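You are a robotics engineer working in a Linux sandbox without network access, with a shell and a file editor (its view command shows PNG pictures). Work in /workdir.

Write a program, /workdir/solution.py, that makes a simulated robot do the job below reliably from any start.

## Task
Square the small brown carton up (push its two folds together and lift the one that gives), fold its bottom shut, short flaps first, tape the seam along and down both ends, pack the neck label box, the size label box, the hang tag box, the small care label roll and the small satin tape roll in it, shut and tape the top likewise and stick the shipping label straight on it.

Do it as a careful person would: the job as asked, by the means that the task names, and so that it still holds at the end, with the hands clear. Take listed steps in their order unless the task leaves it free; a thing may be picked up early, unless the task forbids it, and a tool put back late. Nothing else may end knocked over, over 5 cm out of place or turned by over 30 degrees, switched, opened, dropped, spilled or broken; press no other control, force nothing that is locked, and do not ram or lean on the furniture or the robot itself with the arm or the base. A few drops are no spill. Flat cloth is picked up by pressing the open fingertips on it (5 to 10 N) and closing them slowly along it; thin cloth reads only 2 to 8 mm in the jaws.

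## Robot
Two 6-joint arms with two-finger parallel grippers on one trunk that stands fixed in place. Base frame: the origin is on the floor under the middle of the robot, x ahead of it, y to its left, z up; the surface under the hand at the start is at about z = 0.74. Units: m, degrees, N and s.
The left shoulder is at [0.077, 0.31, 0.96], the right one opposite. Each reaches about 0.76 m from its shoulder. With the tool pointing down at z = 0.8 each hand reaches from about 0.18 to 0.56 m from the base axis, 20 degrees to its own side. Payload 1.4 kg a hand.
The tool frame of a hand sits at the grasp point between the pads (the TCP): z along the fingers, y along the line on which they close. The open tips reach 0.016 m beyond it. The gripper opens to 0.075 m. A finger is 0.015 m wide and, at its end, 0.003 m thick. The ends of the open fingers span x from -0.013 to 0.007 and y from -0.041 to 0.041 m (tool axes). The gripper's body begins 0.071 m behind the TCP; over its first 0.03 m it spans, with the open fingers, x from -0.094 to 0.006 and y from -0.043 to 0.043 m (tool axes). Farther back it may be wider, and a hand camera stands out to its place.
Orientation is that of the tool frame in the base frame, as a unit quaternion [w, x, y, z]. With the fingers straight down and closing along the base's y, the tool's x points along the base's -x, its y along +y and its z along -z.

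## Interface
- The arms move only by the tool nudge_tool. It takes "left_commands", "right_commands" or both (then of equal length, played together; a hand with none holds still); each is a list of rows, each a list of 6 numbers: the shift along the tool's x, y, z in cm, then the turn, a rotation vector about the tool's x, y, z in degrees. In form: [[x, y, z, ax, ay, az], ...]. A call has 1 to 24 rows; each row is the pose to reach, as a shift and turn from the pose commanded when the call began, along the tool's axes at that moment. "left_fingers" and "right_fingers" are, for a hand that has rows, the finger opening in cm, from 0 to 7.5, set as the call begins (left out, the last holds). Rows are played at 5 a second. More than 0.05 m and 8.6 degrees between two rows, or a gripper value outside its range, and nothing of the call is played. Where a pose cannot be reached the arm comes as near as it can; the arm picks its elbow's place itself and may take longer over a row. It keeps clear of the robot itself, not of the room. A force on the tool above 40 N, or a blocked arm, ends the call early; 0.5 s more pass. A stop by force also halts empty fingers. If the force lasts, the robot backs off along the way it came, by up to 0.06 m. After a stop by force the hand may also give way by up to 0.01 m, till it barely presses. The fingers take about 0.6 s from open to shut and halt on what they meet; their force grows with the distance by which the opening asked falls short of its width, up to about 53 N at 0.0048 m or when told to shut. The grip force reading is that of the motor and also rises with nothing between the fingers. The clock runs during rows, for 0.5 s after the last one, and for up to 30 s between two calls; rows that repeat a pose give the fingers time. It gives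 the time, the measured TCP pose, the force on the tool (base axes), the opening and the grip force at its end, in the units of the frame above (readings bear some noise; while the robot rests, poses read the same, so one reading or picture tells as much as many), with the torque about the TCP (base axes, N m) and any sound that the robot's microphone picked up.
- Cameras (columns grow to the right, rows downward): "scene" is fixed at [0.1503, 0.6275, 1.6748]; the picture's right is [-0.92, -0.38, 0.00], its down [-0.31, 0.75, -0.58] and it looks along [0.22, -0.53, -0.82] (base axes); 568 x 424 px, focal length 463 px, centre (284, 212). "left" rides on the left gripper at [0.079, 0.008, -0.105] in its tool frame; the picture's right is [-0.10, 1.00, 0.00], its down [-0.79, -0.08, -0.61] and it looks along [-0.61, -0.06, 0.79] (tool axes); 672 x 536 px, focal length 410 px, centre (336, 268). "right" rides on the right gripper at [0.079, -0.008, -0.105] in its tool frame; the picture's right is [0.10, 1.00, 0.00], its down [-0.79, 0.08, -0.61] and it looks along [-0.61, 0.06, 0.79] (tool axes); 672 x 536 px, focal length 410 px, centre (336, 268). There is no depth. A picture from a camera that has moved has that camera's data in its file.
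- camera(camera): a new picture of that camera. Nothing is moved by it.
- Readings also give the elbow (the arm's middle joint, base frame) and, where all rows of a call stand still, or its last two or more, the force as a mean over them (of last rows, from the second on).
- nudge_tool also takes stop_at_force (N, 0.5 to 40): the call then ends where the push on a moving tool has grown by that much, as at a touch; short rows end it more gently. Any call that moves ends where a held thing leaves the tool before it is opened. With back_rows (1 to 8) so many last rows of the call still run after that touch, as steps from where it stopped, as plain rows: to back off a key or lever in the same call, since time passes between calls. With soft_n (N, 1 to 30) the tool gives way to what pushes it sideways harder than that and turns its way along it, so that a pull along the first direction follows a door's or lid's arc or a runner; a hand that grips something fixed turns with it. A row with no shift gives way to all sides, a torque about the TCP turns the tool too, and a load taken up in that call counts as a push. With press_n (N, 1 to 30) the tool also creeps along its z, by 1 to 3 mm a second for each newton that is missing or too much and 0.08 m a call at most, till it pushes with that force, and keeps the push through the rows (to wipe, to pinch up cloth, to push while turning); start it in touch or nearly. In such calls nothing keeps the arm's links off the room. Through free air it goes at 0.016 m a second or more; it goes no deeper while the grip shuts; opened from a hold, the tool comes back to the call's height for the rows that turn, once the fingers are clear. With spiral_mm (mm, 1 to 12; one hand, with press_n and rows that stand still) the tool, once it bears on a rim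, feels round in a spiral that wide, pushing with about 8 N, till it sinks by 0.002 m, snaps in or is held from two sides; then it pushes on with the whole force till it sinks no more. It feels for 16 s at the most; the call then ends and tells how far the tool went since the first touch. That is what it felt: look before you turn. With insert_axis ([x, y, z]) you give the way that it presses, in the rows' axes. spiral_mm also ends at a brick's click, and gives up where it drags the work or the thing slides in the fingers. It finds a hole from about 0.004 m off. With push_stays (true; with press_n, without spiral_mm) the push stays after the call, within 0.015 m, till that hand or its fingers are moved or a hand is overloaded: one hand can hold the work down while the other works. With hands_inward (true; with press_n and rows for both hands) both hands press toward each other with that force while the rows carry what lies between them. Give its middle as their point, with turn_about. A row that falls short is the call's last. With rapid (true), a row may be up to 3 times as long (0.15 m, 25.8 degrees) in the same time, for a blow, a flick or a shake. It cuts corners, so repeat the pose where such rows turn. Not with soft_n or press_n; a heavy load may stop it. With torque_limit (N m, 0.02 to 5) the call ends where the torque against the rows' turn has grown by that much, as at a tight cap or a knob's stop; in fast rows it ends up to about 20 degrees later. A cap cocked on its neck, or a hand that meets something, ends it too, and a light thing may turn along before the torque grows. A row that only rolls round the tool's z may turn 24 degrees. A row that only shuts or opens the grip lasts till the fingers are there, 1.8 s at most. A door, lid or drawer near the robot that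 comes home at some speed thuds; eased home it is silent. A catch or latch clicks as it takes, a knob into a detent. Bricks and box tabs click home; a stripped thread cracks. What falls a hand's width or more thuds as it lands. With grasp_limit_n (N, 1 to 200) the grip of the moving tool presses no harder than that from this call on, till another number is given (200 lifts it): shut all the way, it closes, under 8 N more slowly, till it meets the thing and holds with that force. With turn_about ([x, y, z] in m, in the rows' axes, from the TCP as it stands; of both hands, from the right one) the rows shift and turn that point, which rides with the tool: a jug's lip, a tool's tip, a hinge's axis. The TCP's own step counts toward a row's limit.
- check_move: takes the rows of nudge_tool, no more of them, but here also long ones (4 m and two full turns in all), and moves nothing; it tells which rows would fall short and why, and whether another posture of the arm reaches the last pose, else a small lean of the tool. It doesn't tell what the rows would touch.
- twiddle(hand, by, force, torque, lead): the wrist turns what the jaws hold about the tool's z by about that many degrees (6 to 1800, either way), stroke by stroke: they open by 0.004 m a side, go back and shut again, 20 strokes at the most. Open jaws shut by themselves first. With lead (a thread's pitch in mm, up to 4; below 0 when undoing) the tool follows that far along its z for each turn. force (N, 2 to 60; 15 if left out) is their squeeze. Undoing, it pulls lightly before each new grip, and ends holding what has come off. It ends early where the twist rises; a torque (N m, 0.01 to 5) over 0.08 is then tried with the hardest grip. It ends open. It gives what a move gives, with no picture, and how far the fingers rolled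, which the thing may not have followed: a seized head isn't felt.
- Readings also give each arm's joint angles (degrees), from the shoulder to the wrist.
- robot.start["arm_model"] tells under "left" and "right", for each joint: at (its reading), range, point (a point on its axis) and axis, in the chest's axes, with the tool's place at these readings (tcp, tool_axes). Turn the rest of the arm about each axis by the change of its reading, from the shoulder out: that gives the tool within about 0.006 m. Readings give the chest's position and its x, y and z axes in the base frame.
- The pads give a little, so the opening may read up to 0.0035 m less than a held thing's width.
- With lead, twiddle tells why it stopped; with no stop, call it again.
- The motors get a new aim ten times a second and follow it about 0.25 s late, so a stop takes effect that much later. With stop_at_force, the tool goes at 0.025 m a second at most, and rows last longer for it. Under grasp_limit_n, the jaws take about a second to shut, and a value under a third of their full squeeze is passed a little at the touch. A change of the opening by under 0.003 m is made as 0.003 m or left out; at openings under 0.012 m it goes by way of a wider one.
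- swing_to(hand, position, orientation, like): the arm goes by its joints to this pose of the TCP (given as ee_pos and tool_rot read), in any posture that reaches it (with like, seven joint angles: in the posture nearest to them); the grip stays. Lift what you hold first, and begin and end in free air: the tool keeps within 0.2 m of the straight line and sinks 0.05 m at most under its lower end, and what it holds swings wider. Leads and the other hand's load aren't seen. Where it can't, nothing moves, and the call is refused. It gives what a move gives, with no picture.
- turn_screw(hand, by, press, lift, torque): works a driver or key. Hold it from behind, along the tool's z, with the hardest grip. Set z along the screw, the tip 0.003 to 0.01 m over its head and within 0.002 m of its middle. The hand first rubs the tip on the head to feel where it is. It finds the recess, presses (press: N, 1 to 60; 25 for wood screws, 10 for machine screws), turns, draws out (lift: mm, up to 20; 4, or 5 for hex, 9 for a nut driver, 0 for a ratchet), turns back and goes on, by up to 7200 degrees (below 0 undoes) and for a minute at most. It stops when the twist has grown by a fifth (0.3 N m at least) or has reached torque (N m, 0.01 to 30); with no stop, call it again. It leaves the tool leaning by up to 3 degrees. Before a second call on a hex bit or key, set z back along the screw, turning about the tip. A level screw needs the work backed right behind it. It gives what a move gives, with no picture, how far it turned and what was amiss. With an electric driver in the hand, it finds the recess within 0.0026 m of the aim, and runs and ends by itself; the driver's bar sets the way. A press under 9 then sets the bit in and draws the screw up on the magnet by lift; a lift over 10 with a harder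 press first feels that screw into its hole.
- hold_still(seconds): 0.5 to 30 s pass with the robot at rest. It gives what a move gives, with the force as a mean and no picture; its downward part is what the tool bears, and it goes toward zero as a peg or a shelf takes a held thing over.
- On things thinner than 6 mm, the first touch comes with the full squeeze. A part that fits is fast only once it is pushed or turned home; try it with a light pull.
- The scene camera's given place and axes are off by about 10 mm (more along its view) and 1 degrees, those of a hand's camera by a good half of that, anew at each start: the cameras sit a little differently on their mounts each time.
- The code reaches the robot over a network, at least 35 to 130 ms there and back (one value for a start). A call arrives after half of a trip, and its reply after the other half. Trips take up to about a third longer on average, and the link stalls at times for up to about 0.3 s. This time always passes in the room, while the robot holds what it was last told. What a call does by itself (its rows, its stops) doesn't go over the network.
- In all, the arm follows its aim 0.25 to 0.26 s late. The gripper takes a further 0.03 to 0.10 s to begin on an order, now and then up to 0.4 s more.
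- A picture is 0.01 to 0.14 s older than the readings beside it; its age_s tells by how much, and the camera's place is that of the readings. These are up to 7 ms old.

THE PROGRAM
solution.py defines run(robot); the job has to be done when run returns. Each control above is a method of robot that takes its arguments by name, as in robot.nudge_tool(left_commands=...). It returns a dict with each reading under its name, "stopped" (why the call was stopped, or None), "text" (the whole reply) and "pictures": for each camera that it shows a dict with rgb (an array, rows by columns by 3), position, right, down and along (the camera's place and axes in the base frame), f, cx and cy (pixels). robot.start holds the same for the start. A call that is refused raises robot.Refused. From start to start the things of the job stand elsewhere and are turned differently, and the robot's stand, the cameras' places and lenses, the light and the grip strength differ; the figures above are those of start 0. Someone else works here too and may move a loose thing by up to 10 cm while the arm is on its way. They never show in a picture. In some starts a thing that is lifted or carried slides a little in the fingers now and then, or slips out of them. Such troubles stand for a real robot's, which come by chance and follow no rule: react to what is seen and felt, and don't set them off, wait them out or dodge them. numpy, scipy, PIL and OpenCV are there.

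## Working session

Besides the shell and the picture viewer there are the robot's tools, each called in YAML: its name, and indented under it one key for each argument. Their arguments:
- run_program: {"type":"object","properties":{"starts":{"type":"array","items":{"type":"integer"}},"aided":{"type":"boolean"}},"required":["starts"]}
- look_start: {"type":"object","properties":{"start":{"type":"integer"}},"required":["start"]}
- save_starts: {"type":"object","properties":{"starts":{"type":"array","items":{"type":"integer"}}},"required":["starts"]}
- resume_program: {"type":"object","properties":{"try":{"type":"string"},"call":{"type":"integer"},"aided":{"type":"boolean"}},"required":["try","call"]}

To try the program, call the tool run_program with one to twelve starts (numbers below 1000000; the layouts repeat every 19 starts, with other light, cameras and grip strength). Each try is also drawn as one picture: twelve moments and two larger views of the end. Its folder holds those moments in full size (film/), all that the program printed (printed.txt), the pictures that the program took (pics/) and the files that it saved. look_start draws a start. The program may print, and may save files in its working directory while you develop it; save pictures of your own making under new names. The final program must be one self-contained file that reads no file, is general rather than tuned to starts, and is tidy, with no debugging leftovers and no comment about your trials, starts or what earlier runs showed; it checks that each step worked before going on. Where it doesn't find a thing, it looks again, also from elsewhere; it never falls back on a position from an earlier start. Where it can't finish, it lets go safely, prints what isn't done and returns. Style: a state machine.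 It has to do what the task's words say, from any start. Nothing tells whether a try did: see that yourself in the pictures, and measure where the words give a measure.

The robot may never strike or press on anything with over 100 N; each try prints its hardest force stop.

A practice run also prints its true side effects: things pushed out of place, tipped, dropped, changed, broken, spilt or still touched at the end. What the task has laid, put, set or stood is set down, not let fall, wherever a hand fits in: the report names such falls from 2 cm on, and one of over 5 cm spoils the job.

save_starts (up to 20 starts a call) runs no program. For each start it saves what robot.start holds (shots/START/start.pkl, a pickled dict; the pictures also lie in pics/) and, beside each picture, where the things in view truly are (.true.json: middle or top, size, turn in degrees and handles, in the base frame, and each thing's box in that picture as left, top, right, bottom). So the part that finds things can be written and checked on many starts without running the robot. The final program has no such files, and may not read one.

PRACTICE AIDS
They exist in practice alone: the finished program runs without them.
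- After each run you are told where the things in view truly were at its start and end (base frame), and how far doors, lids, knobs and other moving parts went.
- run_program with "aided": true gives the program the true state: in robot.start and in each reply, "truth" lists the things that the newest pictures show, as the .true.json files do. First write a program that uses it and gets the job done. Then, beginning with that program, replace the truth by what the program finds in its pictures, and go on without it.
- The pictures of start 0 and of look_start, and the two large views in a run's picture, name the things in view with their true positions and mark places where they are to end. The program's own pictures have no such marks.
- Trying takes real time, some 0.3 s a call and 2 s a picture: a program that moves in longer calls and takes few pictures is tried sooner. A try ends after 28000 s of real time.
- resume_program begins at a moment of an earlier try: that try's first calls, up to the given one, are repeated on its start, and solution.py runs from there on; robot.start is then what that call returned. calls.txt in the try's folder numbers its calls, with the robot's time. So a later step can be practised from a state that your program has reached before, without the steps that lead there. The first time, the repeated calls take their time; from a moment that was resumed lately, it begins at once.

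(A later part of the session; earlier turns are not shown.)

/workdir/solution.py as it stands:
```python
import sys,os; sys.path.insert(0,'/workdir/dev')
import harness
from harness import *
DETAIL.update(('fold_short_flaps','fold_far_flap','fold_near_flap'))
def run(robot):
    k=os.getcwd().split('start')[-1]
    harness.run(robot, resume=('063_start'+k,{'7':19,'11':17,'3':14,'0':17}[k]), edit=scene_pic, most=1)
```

```bash
cd /workdir; cat src/g_fitting.py src/h_eyes.py
```

```text
# -------------------------------------------------------------------------------- fitting models to pictures

def filled(mask):
    """Each patch of a mask grown to its hull, so that print and labels on a thing count as part of it."""
    mask = cv2.morphologyEx(mask.astype(np.uint8), cv2.MORPH_OPEN, disc(1))
    for contour in cv2.findContours(cv2.dilate(mask, disc(2)), cv2.RETR_EXTERNAL, cv2.CHAIN_APPROX_SIMPLE)[0]:
        patch = cv2.drawContours(np.zeros_like(mask), [contour], 0, 1, -1) & mask
        cv2.fillConvexPoly(mask, cv2.convexHull(cv2.findNonZero(patch)), 1)
    return mask > 0


class Evidence:
    """What one picture says about a thing: 1 where it shows it, -1 where it does not, 0 where it cannot tell."""

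    def __init__(self, view, thing, others=()):
        self.view = view
        unknown = ~view.clear | view.cover([solid for other in others for solid in other.solids()], 3)
        wanted = view.has(thing.colour) & ~unknown
        if not isinstance(thing, Label):
            unknown |= view.has(Colour.DARK)
        if not isinstance(thing, (Carton, Gun)):
            wanted = filled(wanted)
        self.score = np.where(wanted, 1, np.where(unknown, 0, -1)).astype(np.int8)
        self.coarse = cv2.resize(self.score.astype(np.float32), None, fx=0.5, fy=0.5, interpolation=cv2.INTER_AREA)

    def amount(self, point, radius):
        """How many pixels show the colour near a point."""
        return (self.view.cover([point + radius * SPHERE]) & (self.score > 0)).sum()

    def overlap(self, solids):
        mask = silhouette([self.view.pixels(solid) for solid in solids], 0.5)
        return cv2.mean(self.coarse, mask)[0] * cv2.countNonZero(mask)

    def edges(self, solids, camera, reach):
        """Samples of the model's outline that the picture could show, and the nearest edge to each."""
        pixels = [project(camera, self.view.focal, solid) for solid in solids]
        flat, samples, first = np.vstack(pixels), [], 0
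        for own in pixels:
            hull = cv2.convexHull(own.astype(np.float32), returnPoints=False).ravel() + first
            for i, j in zip(hull, np.roll(hull, -1)):
                count = int(min(math.dist(flat[i], flat[j]), 900) / 6 + 0.7)
                samples += [(i, j, (k + 0.5) / count) for k in range(count)]
            first += len(own)
        i, j, t = np.reshape(samples, (-1, 3)).T
        i, j, t = i.astype(int), j.astype(int), t[:, None]
        way = flat[j] - flat[i]
        at, normal = flat[i] + way * t, unit(way[:, ::-1] * (1, -1))
        outer = lookup(silhouette(pixels), at[:, None] + normal[:, None] * vec(2, 4)[:, None]).max(1) == 0
        offsets = np.arange(-reach - 4, reach + 5)
        profile = lookup(self.score, at[:, None] + normal[:, None] * offsets[:, None]).astype(int)
        windows = np.lib.stride_tricks.sliding_window_view(profile, 9, axis=1)
        step = windows @ (0, 1, 1, 1, 0, -1, -1, -1, -1)
        best = np.argmax(np.where(step >= 5, step - 0.2 * np.abs(offsets[4:-4]), -99), axis=1)
        found = outer & (step.max(1) >= 5)
        testable = outer & (found | np.all(profile[:, reach:reach + 9:4] != 0, axis=1))
        near = at[found] + normal[found] * offsets[4:-4][best[found], None]
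        return Edges(i[found], j[found], t[found], normal[found], self.sharpened(near, normal[found]), testable.sum())

    def sharpened(self, pixels, normals):
        """Moves each point along its normal to where the colour is halfway between inside and outside."""
        if not len(pixels):
            return pixels
        places = (pixels[:, None] + normals[:, None] * np.linspace(-3.5, 3.5, 15)[:, None]).astype(np.float32)
        colours = cv2.remap(self.view.rgb, places[..., 0], places[..., 1], cv2.INTER_LINEAR).astype(float)
        colours -= 0.8 * colours.mean(2, keepdims=True)
        inside, outside = colours[:, :3].mean(1, keepdims=True), colours[:, -3:].mean(1, keepdims=True)
        share = ((colours - outside) * (inside - outside)).sum(2) / (((inside - outside) ** 2).sum(2) + 1)
        return pixels + normals * (np.clip(share, 0, 1).sum(1, keepdims=True) / 2 - 3.75)


@dataclass
class Edges:
    """Edge points of a picture, each tied to a place between two corners of the model."""
    first: np.ndarray
    second: np.ndarray
    share: np.ndarray
    normals: np.ndarray
    pixels: np.ndarray
    testable: int

    def misses(self, corner_pixels):
        a, b = corner_pixels[self.first], corner_pixels[self.second]
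        return ((a + (b - a) * self.share - self.pixels) * self.normals).sum(1)


STAGES = ((18, 7.0), (9, 3.5), (5, 2.0), (3, 1.2))


def adjust(misses, x, scale):
    """Robust least squares for unknowns whose prior is zero with unit spread; also what the data tell of them."""
    for _ in range(3):
        r = misses(x)
        J = np.column_stack([(misses(x + 1e-3 * e) - r) / 1e-3 for e in np.eye(len(x))])
        weights = 1 / ((1 + (r / scale) ** 2) * scale) ** 2
        information = J.T @ (J * weights[:, None])
        x = x - np.linalg.solve(information + np.eye(len(x)), J.T @ (weights * r) + x)
    return x, information


def varied(thing, spreads, x):
    return replace(thing, **{key: getattr(thing, key) + spread * float(v)
                             for (key, spread), v in zip(spreads.items(), x)})


def search(thing, evidence, spreads):
    """The nearby state of a thing that covers most of its colour and least else, and that cover."""
    def cost(x):
        solids = varied(thing, spreads, x).marks()
        return -sum(item.overlap(solids) for item in evidence) / size + 0.01 * x @ x

    size = 1 + sum(item.view.cover(thing.marks()).sum() for item in evidence) / 4
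    count = len(spreads)
    simplex = np.vstack([np.zeros(count), np.eye(count)]) - 0.3
    result = minimize(cost, simplex[0], method='Nelder-Mead',
                      options={'initial_simplex': simplex, 'xatol': 0.04, 'fatol': 0.004, 'maxfev': 50 * count})
    return varied(thing, spreads, result.x), -result.fun * size


def refine(thing, evidence, spreads, start=None):
    """Fits a thing's outline to the edges; also the share of the outline that then lies on an edge."""
    def misses(x):
        points = varied(thing, spreads, x).points()
        slips = 1.5 * x[len(spreads):].reshape(-1, 2)
        return np.concatenate([found.misses(item.view.pixels(points) + slip)
                               for item, found, slip in zip(evidence, edges, slips)])

    x = np.r_[[(getattr(start or thing, key) - getattr(thing, key)) / spread for key, spread in spreads.items()],
              np.zeros(2 * len(evidence))]
    for reach, scale in STAGES:
        solids = varied(thing, spreads, x).marks()
        edges = [item.edges(solids, item.view.camera, reach + 2) for item in evidence]
        x = adjust(misses, x, scale)[0]
    ranges = [math.dist(item.view.camera[:3, 3], thing.at(0, 0, 0)) for item in evidence]
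    tolerance = np.repeat(np.maximum(2, 0.7 / np.array(ranges)), [len(found.first) for found in edges])
    matched = (np.abs(misses(x)) < tolerance).sum()
    return varied(thing, spreads, x), matched / (8 + sum(found.testable for found in edges))


def fit(thing, views, spreads, others=()):
    """The state of a thing as the views show it, and how well it then matches them (0 to 1)."""
    def matters(other, view):
        nearer = math.dist(other.at(0, 0, 0), view.camera[:3, 3]) < math.dist(thing.at(0, 0, 0), view.camera[:3, 3])
        return nearer or (other.colour | other.other_colours) & thing.colour

    evidence = [Evidence(view, thing, [other for other in others if matters(other, view)]) for view in views]
    return refine(thing, evidence, spreads, search(thing, evidence, spreads)[0])


# --------------------------------------------------------------------------------------------- calibration

ARM_SPREADS = np.r_[1, 1, 1.5, 3.5, 3.5, 3.5, [0.01] * 3, [0.6] * 3, [0.006] * 3, [0.7] * 3]
SIGHTING_SPREADS = vec(0.03, 0.03, 0.03, 6, 6, 6)
SIGHTING_NOISE = vec(0.0006, 0.0006, 0.0006, 0.12, 0.12, 0.12)
TIP_CORNER = vec(0.005, 0.0025, 0.017)


def nudge(x):
    return pose(turned(x[3:6]), x[:3])


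def sighting(view, carton, roughly):
    """The camera's pose in the frame of the flat carton, with the weights of its six errors, or None."""
    evidence = Evidence(view, carton)
    if roughly:
        carton = search(carton, [evidence], {'x': 0.04, 'y': 0.04, 'yaw': 6})[0]
    solids, points, x = carton.solids(), carton.points(), np.zeros(6)

    def misses(y):
        return edges.misses(project(view.camera @ nudge(y * SIGHTING_SPREADS), view.focal, points))

    for reach, scale in STAGES:
        edges = evidence.edges(solids, view.camera @ nudge(x * SIGHTING_SPREADS), reach)
        x, information = adjust(misses, x, scale)
    if (np.abs(misses(x)) < 1.5).sum() < max(50, 0.65 * edges.testable):
        return None
    spread = np.linalg.inv(information + 1e-3 * np.eye(6)) * np.outer(SIGHTING_SPREADS, SIGHTING_SPREADS)
    weights = np.linalg.cholesky(np.linalg.inv(spread + np.diag(SIGHTING_NOISE ** 2))).T
    return view, inverse(carton.frame) @ view.camera @ nudge(x * SIGHTING_SPREADS), weights


def fingertip_pixels(arm, views):
    """Where the open fingertips are in the picture: they stay grey while table and carton pass behind."""
    tint = np.mean([np.abs(view.rgb[..., 0].astype(np.float32) - view.rgb[..., 2]) for view in views], 0)
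    tint, found = cv2.GaussianBlur(tint, (0, 0), 1.0), []
    for side in (1, -1):
        corner = (TIP_CORNER + EY * views[0].width / 2) * (1, side, 1)
        column, row = project(arm.lens, arm.focal, corner[None])[0].astype(int)
        window = tint[row - 45:row + 70, column - 60:column + 60]
        grey = (window < (np.percentile(window, 3) + np.median(window)) / 2).astype(np.uint8)
        _, labels, stats, _ = cv2.connectedComponentsWithStats(cv2.morphologyEx(grey, cv2.MORPH_OPEN, disc(1)))
        if len(stats) > 1:
            rows, columns = np.nonzero(labels == 1 + np.argmax(stats[1:, 4]))
            if rows.min() > 3:
                found.append((corner, vec(column - 60 + columns[rows < rows.min() + 3].mean(),
                                          row - 45 + rows.min() - 0.5)))
    return found


def calibrate(arms, views, carton):
    """Finds the arms' joint offsets, bases and camera mounts from their views of the flat carton."""
    spreads = {'x': 0.05, 'y': 0.05, 'yaw': 10}
    tips = {arm: fingertip_pixels(arm, [view for view in views if view.arm is arm]) for arm in arms}

    def adopt(x):
        for arm, values in zip(arms, x[3:].reshape(2, -1) * ARM_SPREADS):
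            middle = pose(np.eye(3), (0.35, 0, 0.8))
            arm.offset, arm.mount = values[:6], nudge(values[12:])
            arm.base = middle @ nudge(values[6:12]) @ inverse(middle)
        return varied(carton, spreads, x)

    def errors(x):
        frame, out = adopt(x).frame, [x]
        for view, seen, weights in sightings:
            error = inverse(frame @ seen) @ view.arm.tool(view.q) @ view.lens @ view.arm.mount
            skew = deg(error[[2, 0, 1], [1, 2, 0]] - error[[1, 2, 0], [2, 0, 1]]) / 2
            out.append(weights @ np.r_[error[:3, 3], skew])
        for arm in arms:
            out += [(project(arm.lens @ arm.mount, arm.focal, corner[None])[0] - pixel) / 2
                    for corner, pixel in tips[arm]]
        return np.concatenate(out)

    x = np.zeros(3 + 2 * len(ARM_SPREADS))
    for roughly in (True, False):
        now = adopt(x)
        sightings = [found for view in views if (found := sighting(view, now, roughly))]
        if min(sum(view.arm is arm for view, _, _ in sightings) for arm in arms) < 4:
            raise Setback('the flat carton was not seen well enough to calibrate the arms')
        x = least_squares(errors, x, loss='soft_l1', f_scale=3, max_nfev=12).x
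        scatter = np.sqrt(np.mean(errors(x) ** 2))
        for view in views:
            view.arm.calibrated = True
            view.place()
    if scatter > 5:
        raise Setback('the views of the flat carton do not agree')
    return adopt(x)
# ------------------------------------------------------------------------------------------ finding things

PLACE = {'x': 0.015, 'y': 0.015, 'yaw': 6}
HINT, MATCH, SURE = 0.3, 0.55, 0.75
UNSEEN = [block((0.17, -0.9, TABLE), (1.1, 0.9, 0.87)), block((0.62, -0.9, TABLE), (1.1, 0.9, 1.1))]
SURVEY = (((0.36, 0.36), (0.36, -0.47)), ((0.6, 0.32), (0.62, -0.36)), ((0.42, 0.1), (0.62, -0.08)))
OUTSKIRTS = ((0.45, -0.62), (0.2, -0.62), (0.0, -0.65), (0.7, -0.55), (0.38, -0.2), (0.3, 0.52), (0.55, 0.52),
             (0.25, 0.15), (0.72, 0.1))


def unknowns(thing, spreads):
    """A roll has no turn to be seen."""
    return {key: spread for key, spread in spreads.items() if key != 'yaw' or not getattr(thing, 'round', False)}


def find(thing, views, spreads, others):
    """Searches whole pictures for a thing; its best fit and how well that matches."""
    evidence = [Evidence(view, thing, others) for view in views]
    marks = [apply(inverse(pose(rot_z(thing.yaw), (thing.x, thing.y, 0))), mark) for mark in thing.marks()]
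    points = np.vstack(marks)
    middle, size = (points.min(0) + points.max(0)) / 2, np.ptp(points[:, :2], axis=0).max()
    parts = [mark.mean(0) for mark in marks] if len(marks) < 3 else [middle]

    def guess(point, yaw, part=middle):
        return thing.placed((*(point - rot_z(yaw) @ part)[:2], yaw))

    def promise(point):
        near = sorted(evidence, key=lambda item: -item.amount(point, size / 2))[:3]
        guesses = [guess(point, yaw, part) for yaw in yaws for part in parts]
        covers = [sum(item.overlap(each.marks()) for item in near) for each in guesses]
        order = np.argsort(covers)[::-1]
        area = sum(item.view.cover(guesses[order[0]].marks()).sum() for item in near)
        return max(covers) / (1 + area), [guesses[k] for k in order[:4]], near

    spreads = unknowns(thing, {**spreads, 'x': size / 6, 'y': size / 6, 'yaw': 15})
    yaws = range(-thing.period // 2, thing.period // 2, 20) if 'yaw' in spreads else [thing.yaw]
    patches = [(abs(math.log(count / (1 + item.view.cover(guess(point, 0).marks()).sum()))), point)
               for item in evidence for point, count in item.view.blobs(item.score > 0, middle[2])]
    spots, best = [], (thing, 0.0)
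    for misfit, point in sorted(patches, key=lambda patch: patch[0]):
        if misfit < 1.5 and len(spots) < 30 and all(math.dist(point, spot) > size / 3 for spot in spots):
            spots.append(point)
    for _, guesses, near in sorted(map(promise, spots), key=lambda lead: -lead[0])[:4]:
        rough = max((search(each, near, spreads) for each in guesses), key=lambda result: result[1])[0]
        best = max(best, refine(rough, near, spreads), key=lambda result: result[1])
        if best[1] > SURE:
            break
    return best


class Table:
    """Where the table top is, from the pixels that show it and those that show the floor beside it."""
    CORNER, CELL = vec(-0.2, -0.85), 0.01

    def __init__(self, views):
        cells = np.stack(np.meshgrid(np.arange(102), np.arange(155), 0, indexing='ij'), -1)[:, :, 0]
        cells = cells * self.CELL + (*self.CORNER, TABLE)
        top, floor = (sum(lookup(view.has(colour), view.pixels(cells)).astype(int) for view in views)
                      for colour in (Colour.TABLE, Colour.FLOOR))
        mask = cv2.morphologyEx((top > 3 * floor).astype(np.uint8), cv2.MORPH_OPEN, disc(2))
        _, labels, stats, _ = cv2.connectedComponentsWithStats(mask)
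        areas = stats[1:, 4]
        if not len(areas) or areas.max() < 500:
            raise Setback('the table was not seen')
        large = np.isin(labels, 1 + np.flatnonzero(areas > areas.max() / 4)).astype(np.uint8)
        inside = cv2.fillConvexPoly(np.zeros_like(mask), cv2.convexHull(cv2.findNonZero(large)), 1)
        inside[cv2.morphologyEx((floor > top).astype(np.uint8), cv2.MORPH_OPEN, disc(2)) > 0] = 0
        within, without = (cv2.distanceTransform(part, cv2.DIST_L2, 5) for part in (inside, 1 - inside))
        self.depth = (within - without) * self.CELL

    def margin(self, points):
        """How far inside the table's edge each point lies."""
        cells = np.clip(np.rint((points[..., :2] - self.CORNER) / self.CELL), 0, np.subtract(self.depth.shape, 1))
        return self.depth[cells[..., 0].astype(int), cells[..., 1].astype(int)]


def patch(x, y):
    return lattice([block((x - 0.15, y - 0.15, TABLE), (x + 0.15, y + 0.15, TABLE))], 0.075)


class Eyes:
    """Takes the hand cameras to where they see things, and keeps the scene up to date."""

    def __init__(self, rig, scene):
        self.rig, self.scene = rig, scene

    def shoot(self, subjects, boxes, distances=(0.42, 0.56), elevations=(50, 88), earlier=(), side=EZ):
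        """A picture by each arm of the points given for it, rather from one side and not as the earlier ones."""
        goals = {}
        for arm, points in subjects.items():
            other = self.rig.other(arm)
            Q, cameras, shown = viewpoints(arm, points, distances, elevations, boxes,
                                           other.balls(goals.get(other, other.aim)))
            novelty = np.min([np.linalg.norm(cameras[:, :3, 3] - view.camera[:3, 3], axis=1) for view in earlier]
                             + [np.full(len(Q), 0.15)], axis=0)
            merit = 4 * shown + 8 * novelty - cameras[:, :3, 2] @ side - np.abs(Q - arm.aim).max(1) / 150
            if len(Q):
                goals[arm] = Q[np.argmax(merit)]
        if goals:
            self.rig.travel(goals, boxes, grip=OPEN, rest=1)
        return [self.rig.photograph(arm) for arm in goals]

    def survey(self):
        """Calibrates the arms against the flat carton, finds every thing and gives the table."""
        self.scene.clear()
        views = [view for spots in SURVEY
                 for view in self.shoot({arm: patch(*spot) for arm, spot in zip(self.rig.arms, spots)}, UNSEEN)]
        blank = self.rough_blank(views)
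        for arm in self.rig.arms:
            views += self.walk_round(arm, blank)
        self.scene.note(calibrate(self.rig.arms, views, blank))
        board, quality = find(Board(0, 0, 0), views, {}, self.scene.values())
        if quality > HINT:
            self.scene.note(board)
        plainest_first = sorted(GOODS, key=lambda good: isinstance(good, PrintedRoll))
        for thing in (Gun(0.45, -0.5, 0), Label(0.6, -0.3, 0), *plainest_first):
            self.seek(thing, views, self.rig.arms, UNSEEN)
        label = self.scene['shipping label']
        feeder = max((Feeder(label.x, label.y, label.yaw + turn) for turn in (0, 180)),
                     key=lambda each: sum((view.cover(each.solids()) & view.has(each.colour)).sum() for view in views))
        self.scene.note(label.placed(self.scene.note(feeder).place))
        return Table(views)

    @staticmethod
    def rough_blank(views):
        """The flat carton is by far the largest patch of card."""
        patches = [(size * math.dist(point, view.camera[:3, 3]) ** 2, point) for view in views
                   for point, size in view.blobs(view.has(Colour.CARD), TABLE)]
        if not patches:
            raise Setback('the flat carton was not found')
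        point = max(patches, key=lambda each: each[0])[1]
        evidence = [Evidence(view, Carton(0, 0, 0)) for view in views]
        guesses = [Carton(*(point + rot_z(yaw) @ EY * WIDTH / 2)[:2], yaw) for yaw in range(-50, 51, 25)]
        return max((search(guess, evidence, {'x': 0.04, 'y': 0.04, 'yaw': 15}) for guess in guesses),
                   key=lambda result: result[1])[0]

    def walk_round(self, arm, blank):
        """Pictures of the flat carton from postures as unlike each other as can be."""
        other = self.rig.other(arm)
        self.rig.travel({other: other.rest}, UNSEEN)
        points = np.array([blank.at(0, y, z) for y in np.linspace(-0.185, 0.185, 6) for z in (-0.127, 0.127)])
        Q, _, shown = viewpoints(arm, points, (0.27, 0.48), (38, 88), UNSEEN, other.balls(other.aim))
        if not len(Q):
            raise Setback('the flat carton cannot be looked at')
        Q, chosen, views = Q[shown >= min(0.7, np.percentile(shown, 80))], [arm.aim], []
        for _ in range(8):
            unlike = np.linalg.norm((Q[:, None] - np.array(chosen)) * (1.5, 1.5, 1, 1, 1.5, 0.6), axis=2).min(1)
            chosen.append(Q[np.argmax(unlike)])
        while len(chosen) > 1:
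            nearest = 1 + np.argmin(np.abs(np.array(chosen[1:]) - arm.aim).max(1))
            self.rig.travel({arm: chosen.pop(nearest)}, UNSEEN, rest=1)
            views.append(self.rig.photograph(arm))
        return views

    def seek(self, thing, views, arms, boxes):
        """Finds a thing in the pictures at hand, or else looks over the table for it, adding to them."""
        def nearest(spot):
            return min(arms, key=lambda arm: math.dist(arm.root[:2], spot))

        spots = sorted([*OUTSKIRTS, *sum(SURVEY, ())], key=lambda spot: math.dist(spot, thing.place[:2]))
        new, others = views, self.scene.others(thing)
        while True:
            found, quality = find(thing, new, {}, others)
            if HINT < quality < SURE:
                closer = self.inspect(found, [nearest(found.place[:2])], boxes, earlier=views)
                found, quality = find(thing, closer, {}, others)
                views += closer
            if quality > MATCH:
                return self.scene.note(found)
            if not spots:
                raise Setback(f'the {thing.name} was not found')
            spot = spots.pop(0)
            new = self.shoot({nearest(spot): patch(*spot)}, boxes + self.scene.boxes(), (0.36, 0.56), earlier=views)
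            views += new

    def inspect(self, thing, arms, boxes, further=0.0, earlier=()):
        """Pictures of a thing from as near as shows the whole of it."""
        points = thing.points()[::3 if isinstance(thing, Carton) else 1]
        size = np.ptp(points, axis=0).max()
        distances = (0.17 + 0.45 * size + further, 0.3 + 0.6 * size + further)
        return self.shoot(dict.fromkeys(arms, points), boxes + self.scene.boxes(), distances, (40, 80), earlier)

    def match(self, states, views, spreads):
        """The thing as the pictures show it, starting from the states that it may be in; or None."""
        others, spreads, best = self.scene.others(states[0]), unknowns(states[0], spreads), (None, MATCH)
        for fitting, state in itertools.product((fit, find), states):
            found, quality = fitting(state, views, spreads, others)
            if quality > best[1]:
                best = replace(found, yaw=state.yaw + wrap(found.yaw - state.yaw, state.period)), quality
            if best[1] > SURE or (best[0] and state is states[-1]):
                return self.scene.note(best[0])
        return None

    def look(self, thing, arms, otherwise=(), **spreads):
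        """Looks at a thing that is expected in that state, or else in others; spreads name what may differ."""
        views = []
        self.scene.note(thing)
        for further in (0.0, 0.08):
            views += self.inspect(thing, arms, [], further, views)
            found = views and self.match([thing, *otherwise], views, {**PLACE, **spreads})
            if found:
                return found
        if isinstance(thing, Carton):
            raise Setback('the carton does not look as it should')
        return self.seek(thing, views, arms, [])

    def glance(self, thing, arm):
        """A last look from where the hand hovers, in case the thing has been moved meanwhile."""
        found = self.match([thing], [self.rig.photograph(arm)], PLACE)
        if not found:
            self.look(thing, [arm])
        if not found or np.any(np.abs(found.place - thing.place) > (0.025, 0.025, 15)):
            raise Setback(f'the {thing.name} is not where it was')
        return found

    def share(self, points, normal, colour, arm):
        """The share of some points on a surface that have a colour, or None if they cannot be seen."""
        for view in self.shoot({arm: points}, self.scene.boxes(), (0.2, 0.36), (20, 85), side=3 * unit(normal + EZ)):
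            pixels = view.pixels(points)
            if view.shows(points) > 0.5 and unit(view.camera[:3, 3] - points.mean(0)) @ normal > 0.2:
                return lookup(view.has(colour), pixels).sum() / lookup(view.clear, pixels).sum()
        return None
```

```bash
cd /workdir; cat src/i_handling.py; cat dev/harness.py
```

```text
# ------------------------------------------------------------------------------ how the hands take the carton

DRAG_SPOTS = {'left': [(x, y) for y in (0.06, 0.0) for x in (-0.03, -0.08, 0.03, 0.09)],
              'right': [(x, y) for y in (-0.19, -0.14) for x in (0.0, -0.06, 0.05, 0.1)]}
OVERBEND, SPRUNG, HANGING = 112, 53, 44


def drag_poses(arm, blanks, spot, turn):
    """The fingertips on one spot of the flat carton, as it passes through these places."""
    points = [blank.over(*spot, 0.009) for blank in blanks]
    return [tip_at(down(arm.bearing(point) + turn, 14 * cos(turn), -14 * sin(turn)), point) for point in points]


def fence_pose(tube, wall):
    """The left fingertips against the left fold of the lying tube; the hand leans off the rising wall."""
    lean = np.interp(wall, (20, 60, 100), (-13, -30, -52))
    return tip_at(down(tube.yaw, 0, lean), tube.over(0, LENGTH / 2 + 0.005, 0.001))


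def arc_pose(tube, wall):
    """The right fingertips beside the right fold, which rises on an arc."""
    lean, out, low = (np.interp(wall, (2, 7, 30, 70, 130), values)
                      for values in ((-8, -8, 0, 12, 30), (6, 6, 5, 4, 12), (8, 6, 10, 16, 16)))
    fold = vec(0, -LENGTH / 2 - WIDTH * cos(wall), CARD + WIDTH * sin(wall))
    return tip_at(down(tube.yaw, 0, lean), tube.over(*(fold - vec(0, out, low) / 1000)))


def righting_poses(tube, stood, slant):
    """The way in to the upper bottom flap of the lying tube, and the swing that stands it up."""
    def hand(pitch, yaw, point):
        return tip_at(rot_z(yaw) @ rot(EY, pitch) @ rot_z(slant) @ axes(EX, -EY), point)

    start = tube.over(-0.097, -WIDTH * cos(tube.wall), 1.5 * CARD + WIDTH * sin(tube.wall))
    end = stood.at(*stood.across / 2)
    entry = [hand(35, tube.yaw, start + tube.toward(d)) for d in ((-0.06, 0, 0.04), (-0.035, -0.01, 0), ZERO)]
    swing = [hand(35, tube.yaw, start + EZ * 0.045)]
    for pitch, height in ((42, 0.24), (60, 0.275), (80, 0.265), (93, 0.245), (93, 0.222)):
        share = np.interp(pitch, (35, 80), (0, 1))
        x, y, _ = start + (end - start) * share
        swing.append(hand(pitch, tube.yaw + (stood.yaw - tube.yaw) * share, vec(x, y, TABLE + height)))
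    return entry, swing


def pinch_pose(arm, carton, lift=0.0):
    """The fingers about the standing short flap on the arm's side."""
    point = carton.at(0, arm.side * (LENGTH + CARD) / 2, SHORT_HINGE + FLAP - 0.028 + lift)
    return tip_at(down(carton.yaw + carton.wall - 90, 35), point)


def passing(start, end, step=0.015, turn=4.0):
    """The states through which a carton passes, the last one included."""
    def state(carton):
        return vec(carton.x, carton.y, carton.yaw, carton.yaw + carton.wall)

    return [replace(end.placed(values), wall=values[3] - values[2])
            for values in steps(state(start), state(end), vec(step, step, turn, turn))]


def sheared(stood):
    """The standing tube pushed past square, to the stop of its folds, so that it then stays square."""
    return replace(stood, x=stood.x + 0.027, y=stood.y + 0.01, yaw=stood.yaw - 33, wall=138.0)


@dataclass(frozen=True)
class Fold:
    """Folds a flap by pressing the slanted edge of the shut fingers down on its free edge.

    The push is nearly vertical, so it pins the carton rather than shoving it. Lean, pitch and force are
    given at the flap angles KNOTS; bias is the share of the force that goes along the flap's edge.
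    """
    flap: str
    along: float
    leans: tuple
    pitches: tuple
    forces: tuple
    bias: float = 0.0
    KNOTS, TILTS, EDGE = (0, 17, 45, 58, 80, 92), (16, 18, 18, 16, 6, 0), 0.021

    @property
    def short(self):
        return self.flap in ('left', 'right')

    def point(self, angle, out):
        """A point on the outside of the flap, that far from its hinge."""
        o = FLAPS[self.flap]
        span, hinge, way = (LENGTH, SHORT_HINGE, EX) if self.short else (WIDTH, LONG_HINGE, EY)
        return (o * (span + CARD) / 2 + EZ * hinge + way * self.along
                + (EZ * cos(angle) - o * sin(angle)) * out + (o * cos(angle) + EZ * sin(angle)) * 0.002)

    def pose(self, carton, angle):
        o = FLAPS[self.flap]
        lean, pitch = (np.interp(angle, self.KNOTS, values) for values in (self.leans, self.pitches))
        R = rot(-EY if self.short else -EX, pitch) @ axes(o * sin(lean) - EZ * cos(lean), o)
        lower = -np.sign(R[2, 1]) * min(1, pitch / 10)
        slant = vec(-0.677, 0.13 * lower, -0.736)
        rise, run = R @ slant @ EZ, -R @ slant @ o
        flush, out = 90 - azimuth((run, rise)), FLAP - self.EDGE * math.hypot(run, rise)
        touch = self.point(min(angle, flush), FLAP) + self.point(max(angle, flush), out) - self.point(flush, out)
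        return carton.frame @ pose(R, touch - R @ (vec(-0.003, 0.003 * lower, 0.017) + self.EDGE * slant))

    def push(self, carton, angle):
        tilt, force = (np.interp(angle, self.KNOTS, values) for values in (self.TILTS, self.forces))
        way = -FLAPS[self.flap] * sin(tilt) - EZ * cos(tilt) + (EX if self.short else EY) * self.bias
        return carton.toward(way) * force

    def press(self, arm, carton, start, end):
        angles = steps(start, end, 6.5)
        return arm.along([self.pose(carton, a) for a in angles], [self.push(carton, a) for a in angles])


RIGHT_FOLD = Fold('right', -0.01, (26,) * 6, (24, 22, 18.5, 17, 14.5, 12.5), (2.5, 6.5, 4.8, 4, 3.5, 3.5), -0.12)
LEFT_FOLD = Fold('left', -0.023, (30, 30, 30, 30, 34, 37), (18, 15, 9.5, 7, 3, 3), (2.5, 6.5, 4.8, 4, 6, 6))
BRIDGE = Fold('left', -0.017, (31,) * 6, (6,) * 6, (3.5,) * 6)
FAR_FOLD = Fold('far', 0.084, (13, 13, 10, 5, -3, -5), (47, 48, 55, 60, 61, 60), (3, 9.5, 6.8, 6, 6.2, 7))
NEAR_FOLD = Fold('near', 0.055, (21, 21, 21, 22, 31, 35.5), (25, 25, 21, 18, 12, 12), (3, 10, 6.8, 6.6, 7.4, 8.4))


def pin_pose(carton):
    """The right fingertips on the far flap, to keep it shut while the near one is folded."""
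    return tip_at(down(carton.yaw, 38, 30), carton.at(0.035, -0.085, LID))


def cage_pose(arm, carton, out=0.0, up=0.0):
    """The half open fingers about a corner of the shut carton; the two hands take opposite corners."""
    pitch, inset = (22, 0.013) if arm.side > 0 else (31, 0.011)
    corner = vec(-WIDTH / 2 - CARD, LENGTH / 2 + CARD, 0) + unit(EX - EY) * (inset - out)
    point = carton.at(*corner * arm.side + EZ * (LID - 0.019 + up))
    return tip_at(rot(rot_z(arm.bearing(point)) @ -EY, pitch) @ down(carton.yaw - 45), point)


SPIT_GRIP, SPIT_CLEAR, SPIT_DOWN, SPIT_ROLL = 0.105, 0.15, 0.074, 165


def spit_pose(arm, carton, height, roll, out=0.0):
    """The shut fingertips on an end wall, by which the hands roll the carton over as on a spit."""
    z = -arm.side * EY * cos(15) + (EX * sin(55) - EZ * cos(55)) * sin(15)
    R = rot_z(carton.yaw) @ axes(z, rot(EY, roll - 60) @ -EZ)
    return tip_at(R, carton.over(0, arm.side * (LENGTH / 2 + CARD + out), height))


# ------------------------------------------------------------------- how they take the gun, goods and label

HOVER = 0.045
TURNING_GRIP = pose(rot(EY, -12) @ np.diag([-1.0, 1, -1]), (-0.085, -0.019, -0.003))
TAPING_GRIP = pose(np.diag([1.0, -1, -1]), (-0.037, -0.019, -0.005))
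ROLLER = vec(0.1415, -0.0505, 0)
GUN_LOAD, GUN_SAG, HANDLE = (0.45, vec(0.062, -0.01, 0)), vec(0.002, 0.002, 0.007), 0.022
GUN_BALLS = np.array([(*apply(inverse(TAPING_GRIP), ball[:3]), ball[3]) for ball in (
    *((0.038 + 0.03 * cos(a), 0.008 + 0.03 * sin(a), 0, 0.03) for a in range(0, 360, 60)),
    *((*ROLLER[:2], z, 0.014) for z in (-0.015, 0.015)), (0.12, -0.03, 0, 0.028),
    *((x, -0.019, 0, 0.02) for x in (-0.14, -0.11, -0.08, -0.05)))])

# The roller's way: its place along the seam and over the top, the gun's lean, and the push along and up.
TAPE_RISE = np.array([(-0.16, 0, -10, 0, 0), (-0.14, -0.039, -10, 0, 0), (-0.1255, -0.039, -10, 1, 0),
                      (-0.1255, -0.039, -10, 4, 0), (-0.1255, -0.004, -8, 3, 0), (-0.1255, 0.016, -5, 0, 0),
                      (-0.11, 0.02, 0, 0, 0), (-0.108, 0.012, 0, 0, -5), (-0.03, 0.012, 5, 1, -5)])
TAPE_FALL = np.array([TAPE_RISE[-1], (0.03, 0.012, 20, 0, -5), (0.07, 0.012, 54, 0, -5), (0.1, 0.012, 54, 0, -5),
                      (0.112, 0.012, 54, 0, -3), (0.13, 0.004, 54, 0, 0), (0.13, -0.01, 54, 0, 0),
                      (0.1255, -0.01, 54, -4.5, -1), (0.1255, -0.043, 54, -4.5, 0)])
TAPE_CUT = np.array([TAPE_FALL[-1], (0.1255, -0.043, 54, 0, 0), (0.15, -0.043, 54, 0, 0), (0.17, 0.05, 20, 0, 0)])


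def taping_pose(carton, along, over, lean):
    R = np.column_stack([(0, -sin(lean), -cos(lean)), (0, -cos(lean), sin(lean)), -EX])
    return shifted(carton.frame @ pose(R, vec(0, along, LID + over) - R @ ROLLER) @ TAPING_GRIP, GUN_SAG)


def rolling(arm, carton, way, step):
    rows = [row for a, b in zip(way, way[1:]) for row in steps(a, b, vec(step, step, 5, 9, 9))]
    poses = [taping_pose(carton, *row[:3]) for row in rows]
    forces = [carton.toward((0, *row[3:])) for row in rows]
    lever = apply(inverse(TAPING_GRIP), ROLLER)
    return arm.along(poses, [np.r_[force, np.cross(T[:3, :3] @ lever, force)] for T, force in zip(poses, forces)])


def anchor_poses(carton):
    """Ways for the left hand to pin the carton beside the seam while the gun rolls down the left end."""
    return [tip_at(down(carton.yaw + yaw, pitch) @ rot_z(roll), carton.at(0.056, 0.08, LID))
            for yaw in (-120, -135, -105) for pitch in (55, 63, 45) for roll in (0, -20, 20, -40, 40)]


@dataclass(frozen=True)
class Grasp:
    """A hand about a good, across its width; the fingers point along its x, that far beyond its middle.

    A hand that comes askew turns the good into line as it shuts.
    """
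    arm: Arm
    good: Good
    pitch: float
    offset: float = 0.0
    skew: float = 0.0

    @property
    def opening(self):
        return OPEN if self.skew else min(OPEN, self.good.size[1] + 0.022)

    def aligned(self, good):
        x, y, _ = good.over(self.offset, 0, 0) - rot_z(good.yaw + self.skew) @ EX * self.offset
        return good.placed((x, y, good.yaw + self.skew))

    def pose(self, good):
        point = good.at(self.offset + 0.007 * math.tan(rad(max(self.pitch, 0))), 0, good.size[2] - 0.016)
        return tip_at(down(good.yaw, self.pitch), point)

    def reach(self, good=None):
        T = self.pose(good or self.aligned(self.good))
        return Reach(self.arm, [T, raised(T, 0.03)], self.opening, gap=0.006)


@dataclass(frozen=True)
class Berth:
    """A good's place on the carton's middle line: how far right of its middle and how far above its floor."""
    along: float
    layer: float
    pitch: float
    offset: float

    def holding(self, good, carton):
        x, y, z = carton.over(0, -self.along, 2 * CARD + 0.0005 + self.layer)
        return replace(good, x=x, y=y, yaw=carton.yaw - 90, base=z)


BERTHS = {'neck label box': Berth(0.058, 0, 46, 0.018), 'size label box': Berth(0.069, 0.034, 46, 0.007),
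          'hang tag box': Berth(-0.044, 0, -3, 0.031), 'care label roll': Berth(-0.004, 0.036, 3, 0),
          'satin tape roll': Berth(-0.066, 0.036, -7, 0)}


def threaded(arm, start, width, held, carton):
    """Poses from inside the carton up past its standing flaps, each as clear of them as reach allows."""
    changes = np.array(list(itertools.product(np.linspace(-1, 1, 5), (-1, 0, 1), np.linspace(-1, 1, 5), (-1, 0, 1))))
    ahead, aside, boxes, poses = carton.toward(EY), carton.toward(EX), carton.boxes()[:8], [start]
    shifts = changes[:, :2] @ (0.01 * ahead, 0.004 * aside) + EZ * 0.018
    turns = turned(changes[:, 2:] @ (5 * aside, 2 * ahead))
    while poses[-1][2, 3] < TABLE + 0.235:
        R, p = turns @ poses[-1][:3, :3], poses[-1][:3, 3] + shifts
        Q, room = arm.solve(R, p)
        gaps = box_gaps(*arm.balls(Q, width, held), boxes).min(1)
        merit = (np.minimum(gaps, 0.016) / 0.003 + np.minimum(room, 12) / 2
                 + np.minimum(arm.solve(R, p + EZ * 0.04)[1], 12) / 8 - 0.1 * (changes ** 2).sum(1))
        poses.append(pose(R[np.argmax(merit)], p[np.argmax(merit)]))
    return poses


LABEL_PINCH, LABEL_ACROSS = 0.018, 0.038


def peeling_poses(label, slant):
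    """The way in to the overhanging end of the label, and the way off the feeder with it."""
    R = rot_z(label.yaw + slant) @ rot(EY, 18) @ axes(EX, EY)
    return [tip_at(R, label.at(LABEL_PINCH - 0.05 - back, 0, up))
            for back, up in ((0.045, 0), (0, 0), (0.04, 0.02), (0.09, 0.06))]


def laying_pose(carton, slant, up):
    """The right hand holding the label aslant, with its free end on the far flap."""
    R, free = rot_z(carton.yaw + 90) @ rot(EY, 28) @ rot_z(slant) @ axes(EX, EY), 0.1 - LABEL_PINCH
    return tip_at(R, carton.at(LABEL_ACROSS, 0.05 - free * cos(28), LID + free * sin(28) + up))


def dab_pose(carton, along, across=0.0):
    return tip_at(down(carton.yaw - 90, 40), carton.at(LABEL_ACROSS + across, along, LID))
"""solution.py stub: harness.run(robot, resume=('061_start11', 23), until='tape', most=4). Logs to log.txt, overlays ov/, states st/."""
import sys,os,pickle,time,shutil,traceback,builtins; sys.path.insert(0,'/workdir/build'); sys.path.insert(0,'/workdir/dev')
import program as P
from program import *
from offline import overlay,classes
np.set_printoptions(suppress=True,precision=1,linewidth=250)
def mm(v): return '('+','.join(f'{1000*x:.0f}' for x in v)+')'
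def short(t):
    if t is None: return 'None'
    s=f'{t.name} {mm((t.x,t.y))} {t.yaw:.1f}'
    if isinstance(t,Carton): s+=f' {t.stance} w{t.wall:.0f} n{t.near:.0f} f{t.far:.0f} r{t.right:.0f} l{t.left:.0f}'
    return s
class Spy:
    def __init__(s,robot):
        s.robot,s.Refused,s.start=robot,robot.Refused,robot.start; s.calls=0; s.t=robot.start['time_s']; s.truth={}; s.last=robot.start; s.pics=0
        s.to_world=np.eye(4); s.f=open('log.txt','w',buffering=1)
    def log(s,*a): print(f'{s.calls:3d} {s.t:5.0f}',*a,file=s.f)
    def __getattr__(s,name):
        def call(**k):
            try: r=getattr(s.robot,name)(**k)
            except s.Refused as e: s.log('REFUSED',name,str(e)[:300]); raise
            s.calls+=1; s.pics+=name=='camera'; s.t=r.get('time_s',s.t); s.truth={t['name']:t for t in r.get('truth',[])}
            if name!='camera': s.last=r
            for l in r.get('text','').split('\n'):
                if any(w in l for w in ('heard','leant','out of reach','stopped','short')) and not l.startswith('truth'): s.log('  TEXT',l[:240])
            return r
        return call
    def true(s,thing):
        "truth minus estimate, world frame"
        T=next((v for n,v in s.truth.items() if n.endswith(thing.name) and 'centre' in v),None)
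        if T is None: return ''
        c=apply(s.to_world,vec(*T['centre'])); yaw=T['yaw']+azimuth(s.to_world[:3,0])
        if isinstance(thing,Carton):
            mine=min(thing.panels()[0][[0,2]],key=lambda p:math.dist(p,c)); out=f'err {mm(c-mine)} {wrap(yaw+90-thing.yaw,180):.0f} tilt {T["tilt"]}'
            for n,v in s.truth.items():
                if 'carton' in n and 'now' in v and (n.endswith('left wall') or ('flap' in n and ('top' in n)==(thing.stance=='upright'))): out+=f' {n.split()[3][0] if "flap" in n else "W"}{v["now"]:.0f}'
            return out
        return f'err {mm(c[:2]-thing.place[:2])} z{1000*c[2]:.0f} {wrap(yaw-thing.yaw+90*isinstance(thing,Label),thing.period):.0f} tilt {T.get("tilt")}'
def run(robot,resume=None,until=None,most=5,edit=None,count=999):
    spy=Spy(robot); os.makedirs('ov',exist_ok=True); os.makedirs('st',exist_ok=True); shutil.copy('/workdir/build/program.py','program.txt')
    n=0
    if resume:
        n=resume[1]; d=pickle.load(open(f'/workdir/runs/{resume[0]}/st/{n:03d}.pkl','rb')); job=d['job']
        spy.calls,spy.to_world=d['calls'],d['to_world']; job.rig.robot=spy; job.state=getattr(job,d['state']); job.rig.read(robot.start)
        if edit: edit(job)
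    else: job=Job(spy)
    def where(): return '/'.join(f.name for f in traceback.extract_stack()[:-2] if f.filename.endswith('program.py') and f.name not in('step','play','move'))+':'+str([f.lineno for f in traceback.extract_stack() if f.filename.endswith('program.py') and f.name==(job.state.__name__)][:1])
    play=Rig.play
    def logged(rig,*m,**o):
        try: play(rig,*m,**o)
        finally:
            w=where(); free='travel' in w; c=job.scene.get('carton')
            if job.state.__name__ in DETAIL and not free: show(job,w[-22:],*(x.arm for x in m))
            else: spy.log(' ',w,*(f'{x.arm.name[0].upper()} lag{mm(x.arm.lag)}'+('' if free else f' F{np.round(spy.last[x.arm.name+"_wrist_force"]).astype(int).tolist()} w{1000*x.arm.width:.1f}') for x in m),'|',spy.true(c) if c else '')
    Rig.play=logged
    seen=[0]
    def shown(kind,thing,views,r):
        spy.log('   ',kind,f'q{r[1]:.2f}',short(r[0]),'|',spy.true(r[0]),f'[ov{seen[0]}]')
        vs=sorted(views,key=lambda v:-(v.cover(r[0].marks())&v.clear).sum())[:2]
        if vs: cv2.imwrite(f'ov/{seen[0]}.jpg',np.hstack([overlay(v,[r[0]]) for v in vs])[:420,:,::-1])
        if len(views)<5:
            keep=[(v.arm.name,v.q,v.width,v.other,v.lens,v.focal,cv2.imencode('.png',v.rgb)[1]) for v in views]
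            pickle.dump((thing,r,keep,dict(job.scene),n),open(f'ov/{seen[0]}.pkl','wb'))
        seen[0]+=1; return r
    fit0,find0,share0=P.fit,P.find,Eyes.share
    P.fit=lambda t,v,s,o=(): shown('fit',t,v,fit0(t,v,s,o))
    P.find=lambda t,v,s,o: shown('find',t,v,find0(t,v,s,o))
    def share(*a):
        r=share0(*a); spy.log('    share',r,'pic',spy.pics); return r
    Eyes.share=share
    look0=Eyes.look
    def look(*a,**k):
        r=look0(*a,**k)
        if job.state.__name__ in DETAIL: scene_pic(job)
        return r
    Eyes.look=look
    cal=P.calibrate
    def calibrate(arms,views,carton):
        pickle.dump([(v.arm.name,v.q,v.width,v.other,v.lens,v.focal,cv2.imencode('.png',v.rgb)[1]) for v in views],open('survey.pkl','wb'))
        c=cal(arms,views,carton); T=spy.truth.get('small brown carton')
        if T: spy.to_world=pose(rot_z(c.yaw),(c.x,c.y,0))@inverse(pose(rot_z(T['yaw']+90),(*T['centre'][:2],0)))
        spy.log('calibrated',short(c),T and (T['centre'],T['yaw']),*(a.offset for a in arms)); return c
    P.calibrate=calibrate
    P.print=lambda *a: (spy.log('PRINT',*a),builtins.print(f'{spy.t:.0f}',*a))
    base=sum(job.setbacks.values())
    try:
        while job.state:
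            name=job.state.__name__; state,job.state,job.rig.robot=job.state,None,None
            pickle.dump(dict(job=job,state=name,calls=spy.calls,to_world=spy.to_world),open(f'st/{n:03d}.pkl','wb')); job.state,job.rig.robot=state,spy
            spy.log(f'STATE {n} {name}')
            if name==until or sum(job.setbacks.values())-base>=most or count==0: break
            job.step(); n+=1; count-=1
            if name=='survey' and job.layout:
                L=job.layout; spy.log('LAYOUT',*(short(t)[7:24] for t in (L.blank,L.bottom,L.spit,L.top)),short(L.parked)); pickle.dump((job.scene,L.table),open('scene.pkl','wb'))
    except Exception: spy.log(traceback.format_exc()); print(traceback.format_exc(limit=-2))
    print('end',n,job.state and job.state.__name__,len(job.done))
def show(job,tag,*arms):
    "truth of carton parts in the frame of the scene's carton"
    spy=job.rig.robot; c=job.carton; I=inverse(c.frame)@spy.to_world; out=[]
    for n,v in sorted(spy.truth.items()):
        k=n.replace('small brown carton','').split()
        if 'carton' not in n or 'inside' in n: continue
        if not k or k==['back','wall']: out.append(('F' if not k else 'B')+mm(apply(I,vec(*v['centre'])))+(f'y{wrap(v["yaw"]+azimuth(I[:3,0])+90,180):.0f}' if not k else ''))
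        if 'now' in v and (k==['left','wall'] or 'flap' in k) and abs(v['now'])>1.5: out.append(f'{k[0][0]}{k[1][0]}{v["now"]:.0f}')
    spy.log('SHOW',tag,*out,*(a.name[0].upper()+mm(rot_z(-c.yaw)@a.lag)+'ff'+nn(rot_z(-c.yaw)@a.push[:3])+'+'+nn(rot_z(-c.yaw)@residual(a)) for a in arms))
def nn(v): return '('+','.join(f'{x:.1f}' for x in v)+')'
DETAIL=set()
def residual(arm):
    "extra force at the fingertips that the joint errors show"
    T=arm.goal; p=apply(T,vec(-.008,0,.008)); J=np.column_stack([(apply(arm.tool(arm.aim+.01*e),vec(-.008,0,.008))-p)/rad(.01) for e in np.eye(6)])
    w=1/STIFFNESS; return np.linalg.lstsq(J.T*w[:,None],rad(arm.aim-arm.q),rcond=None)[0]
def scene_pic(job): job.rig.robot.camera(camera='scene')
```

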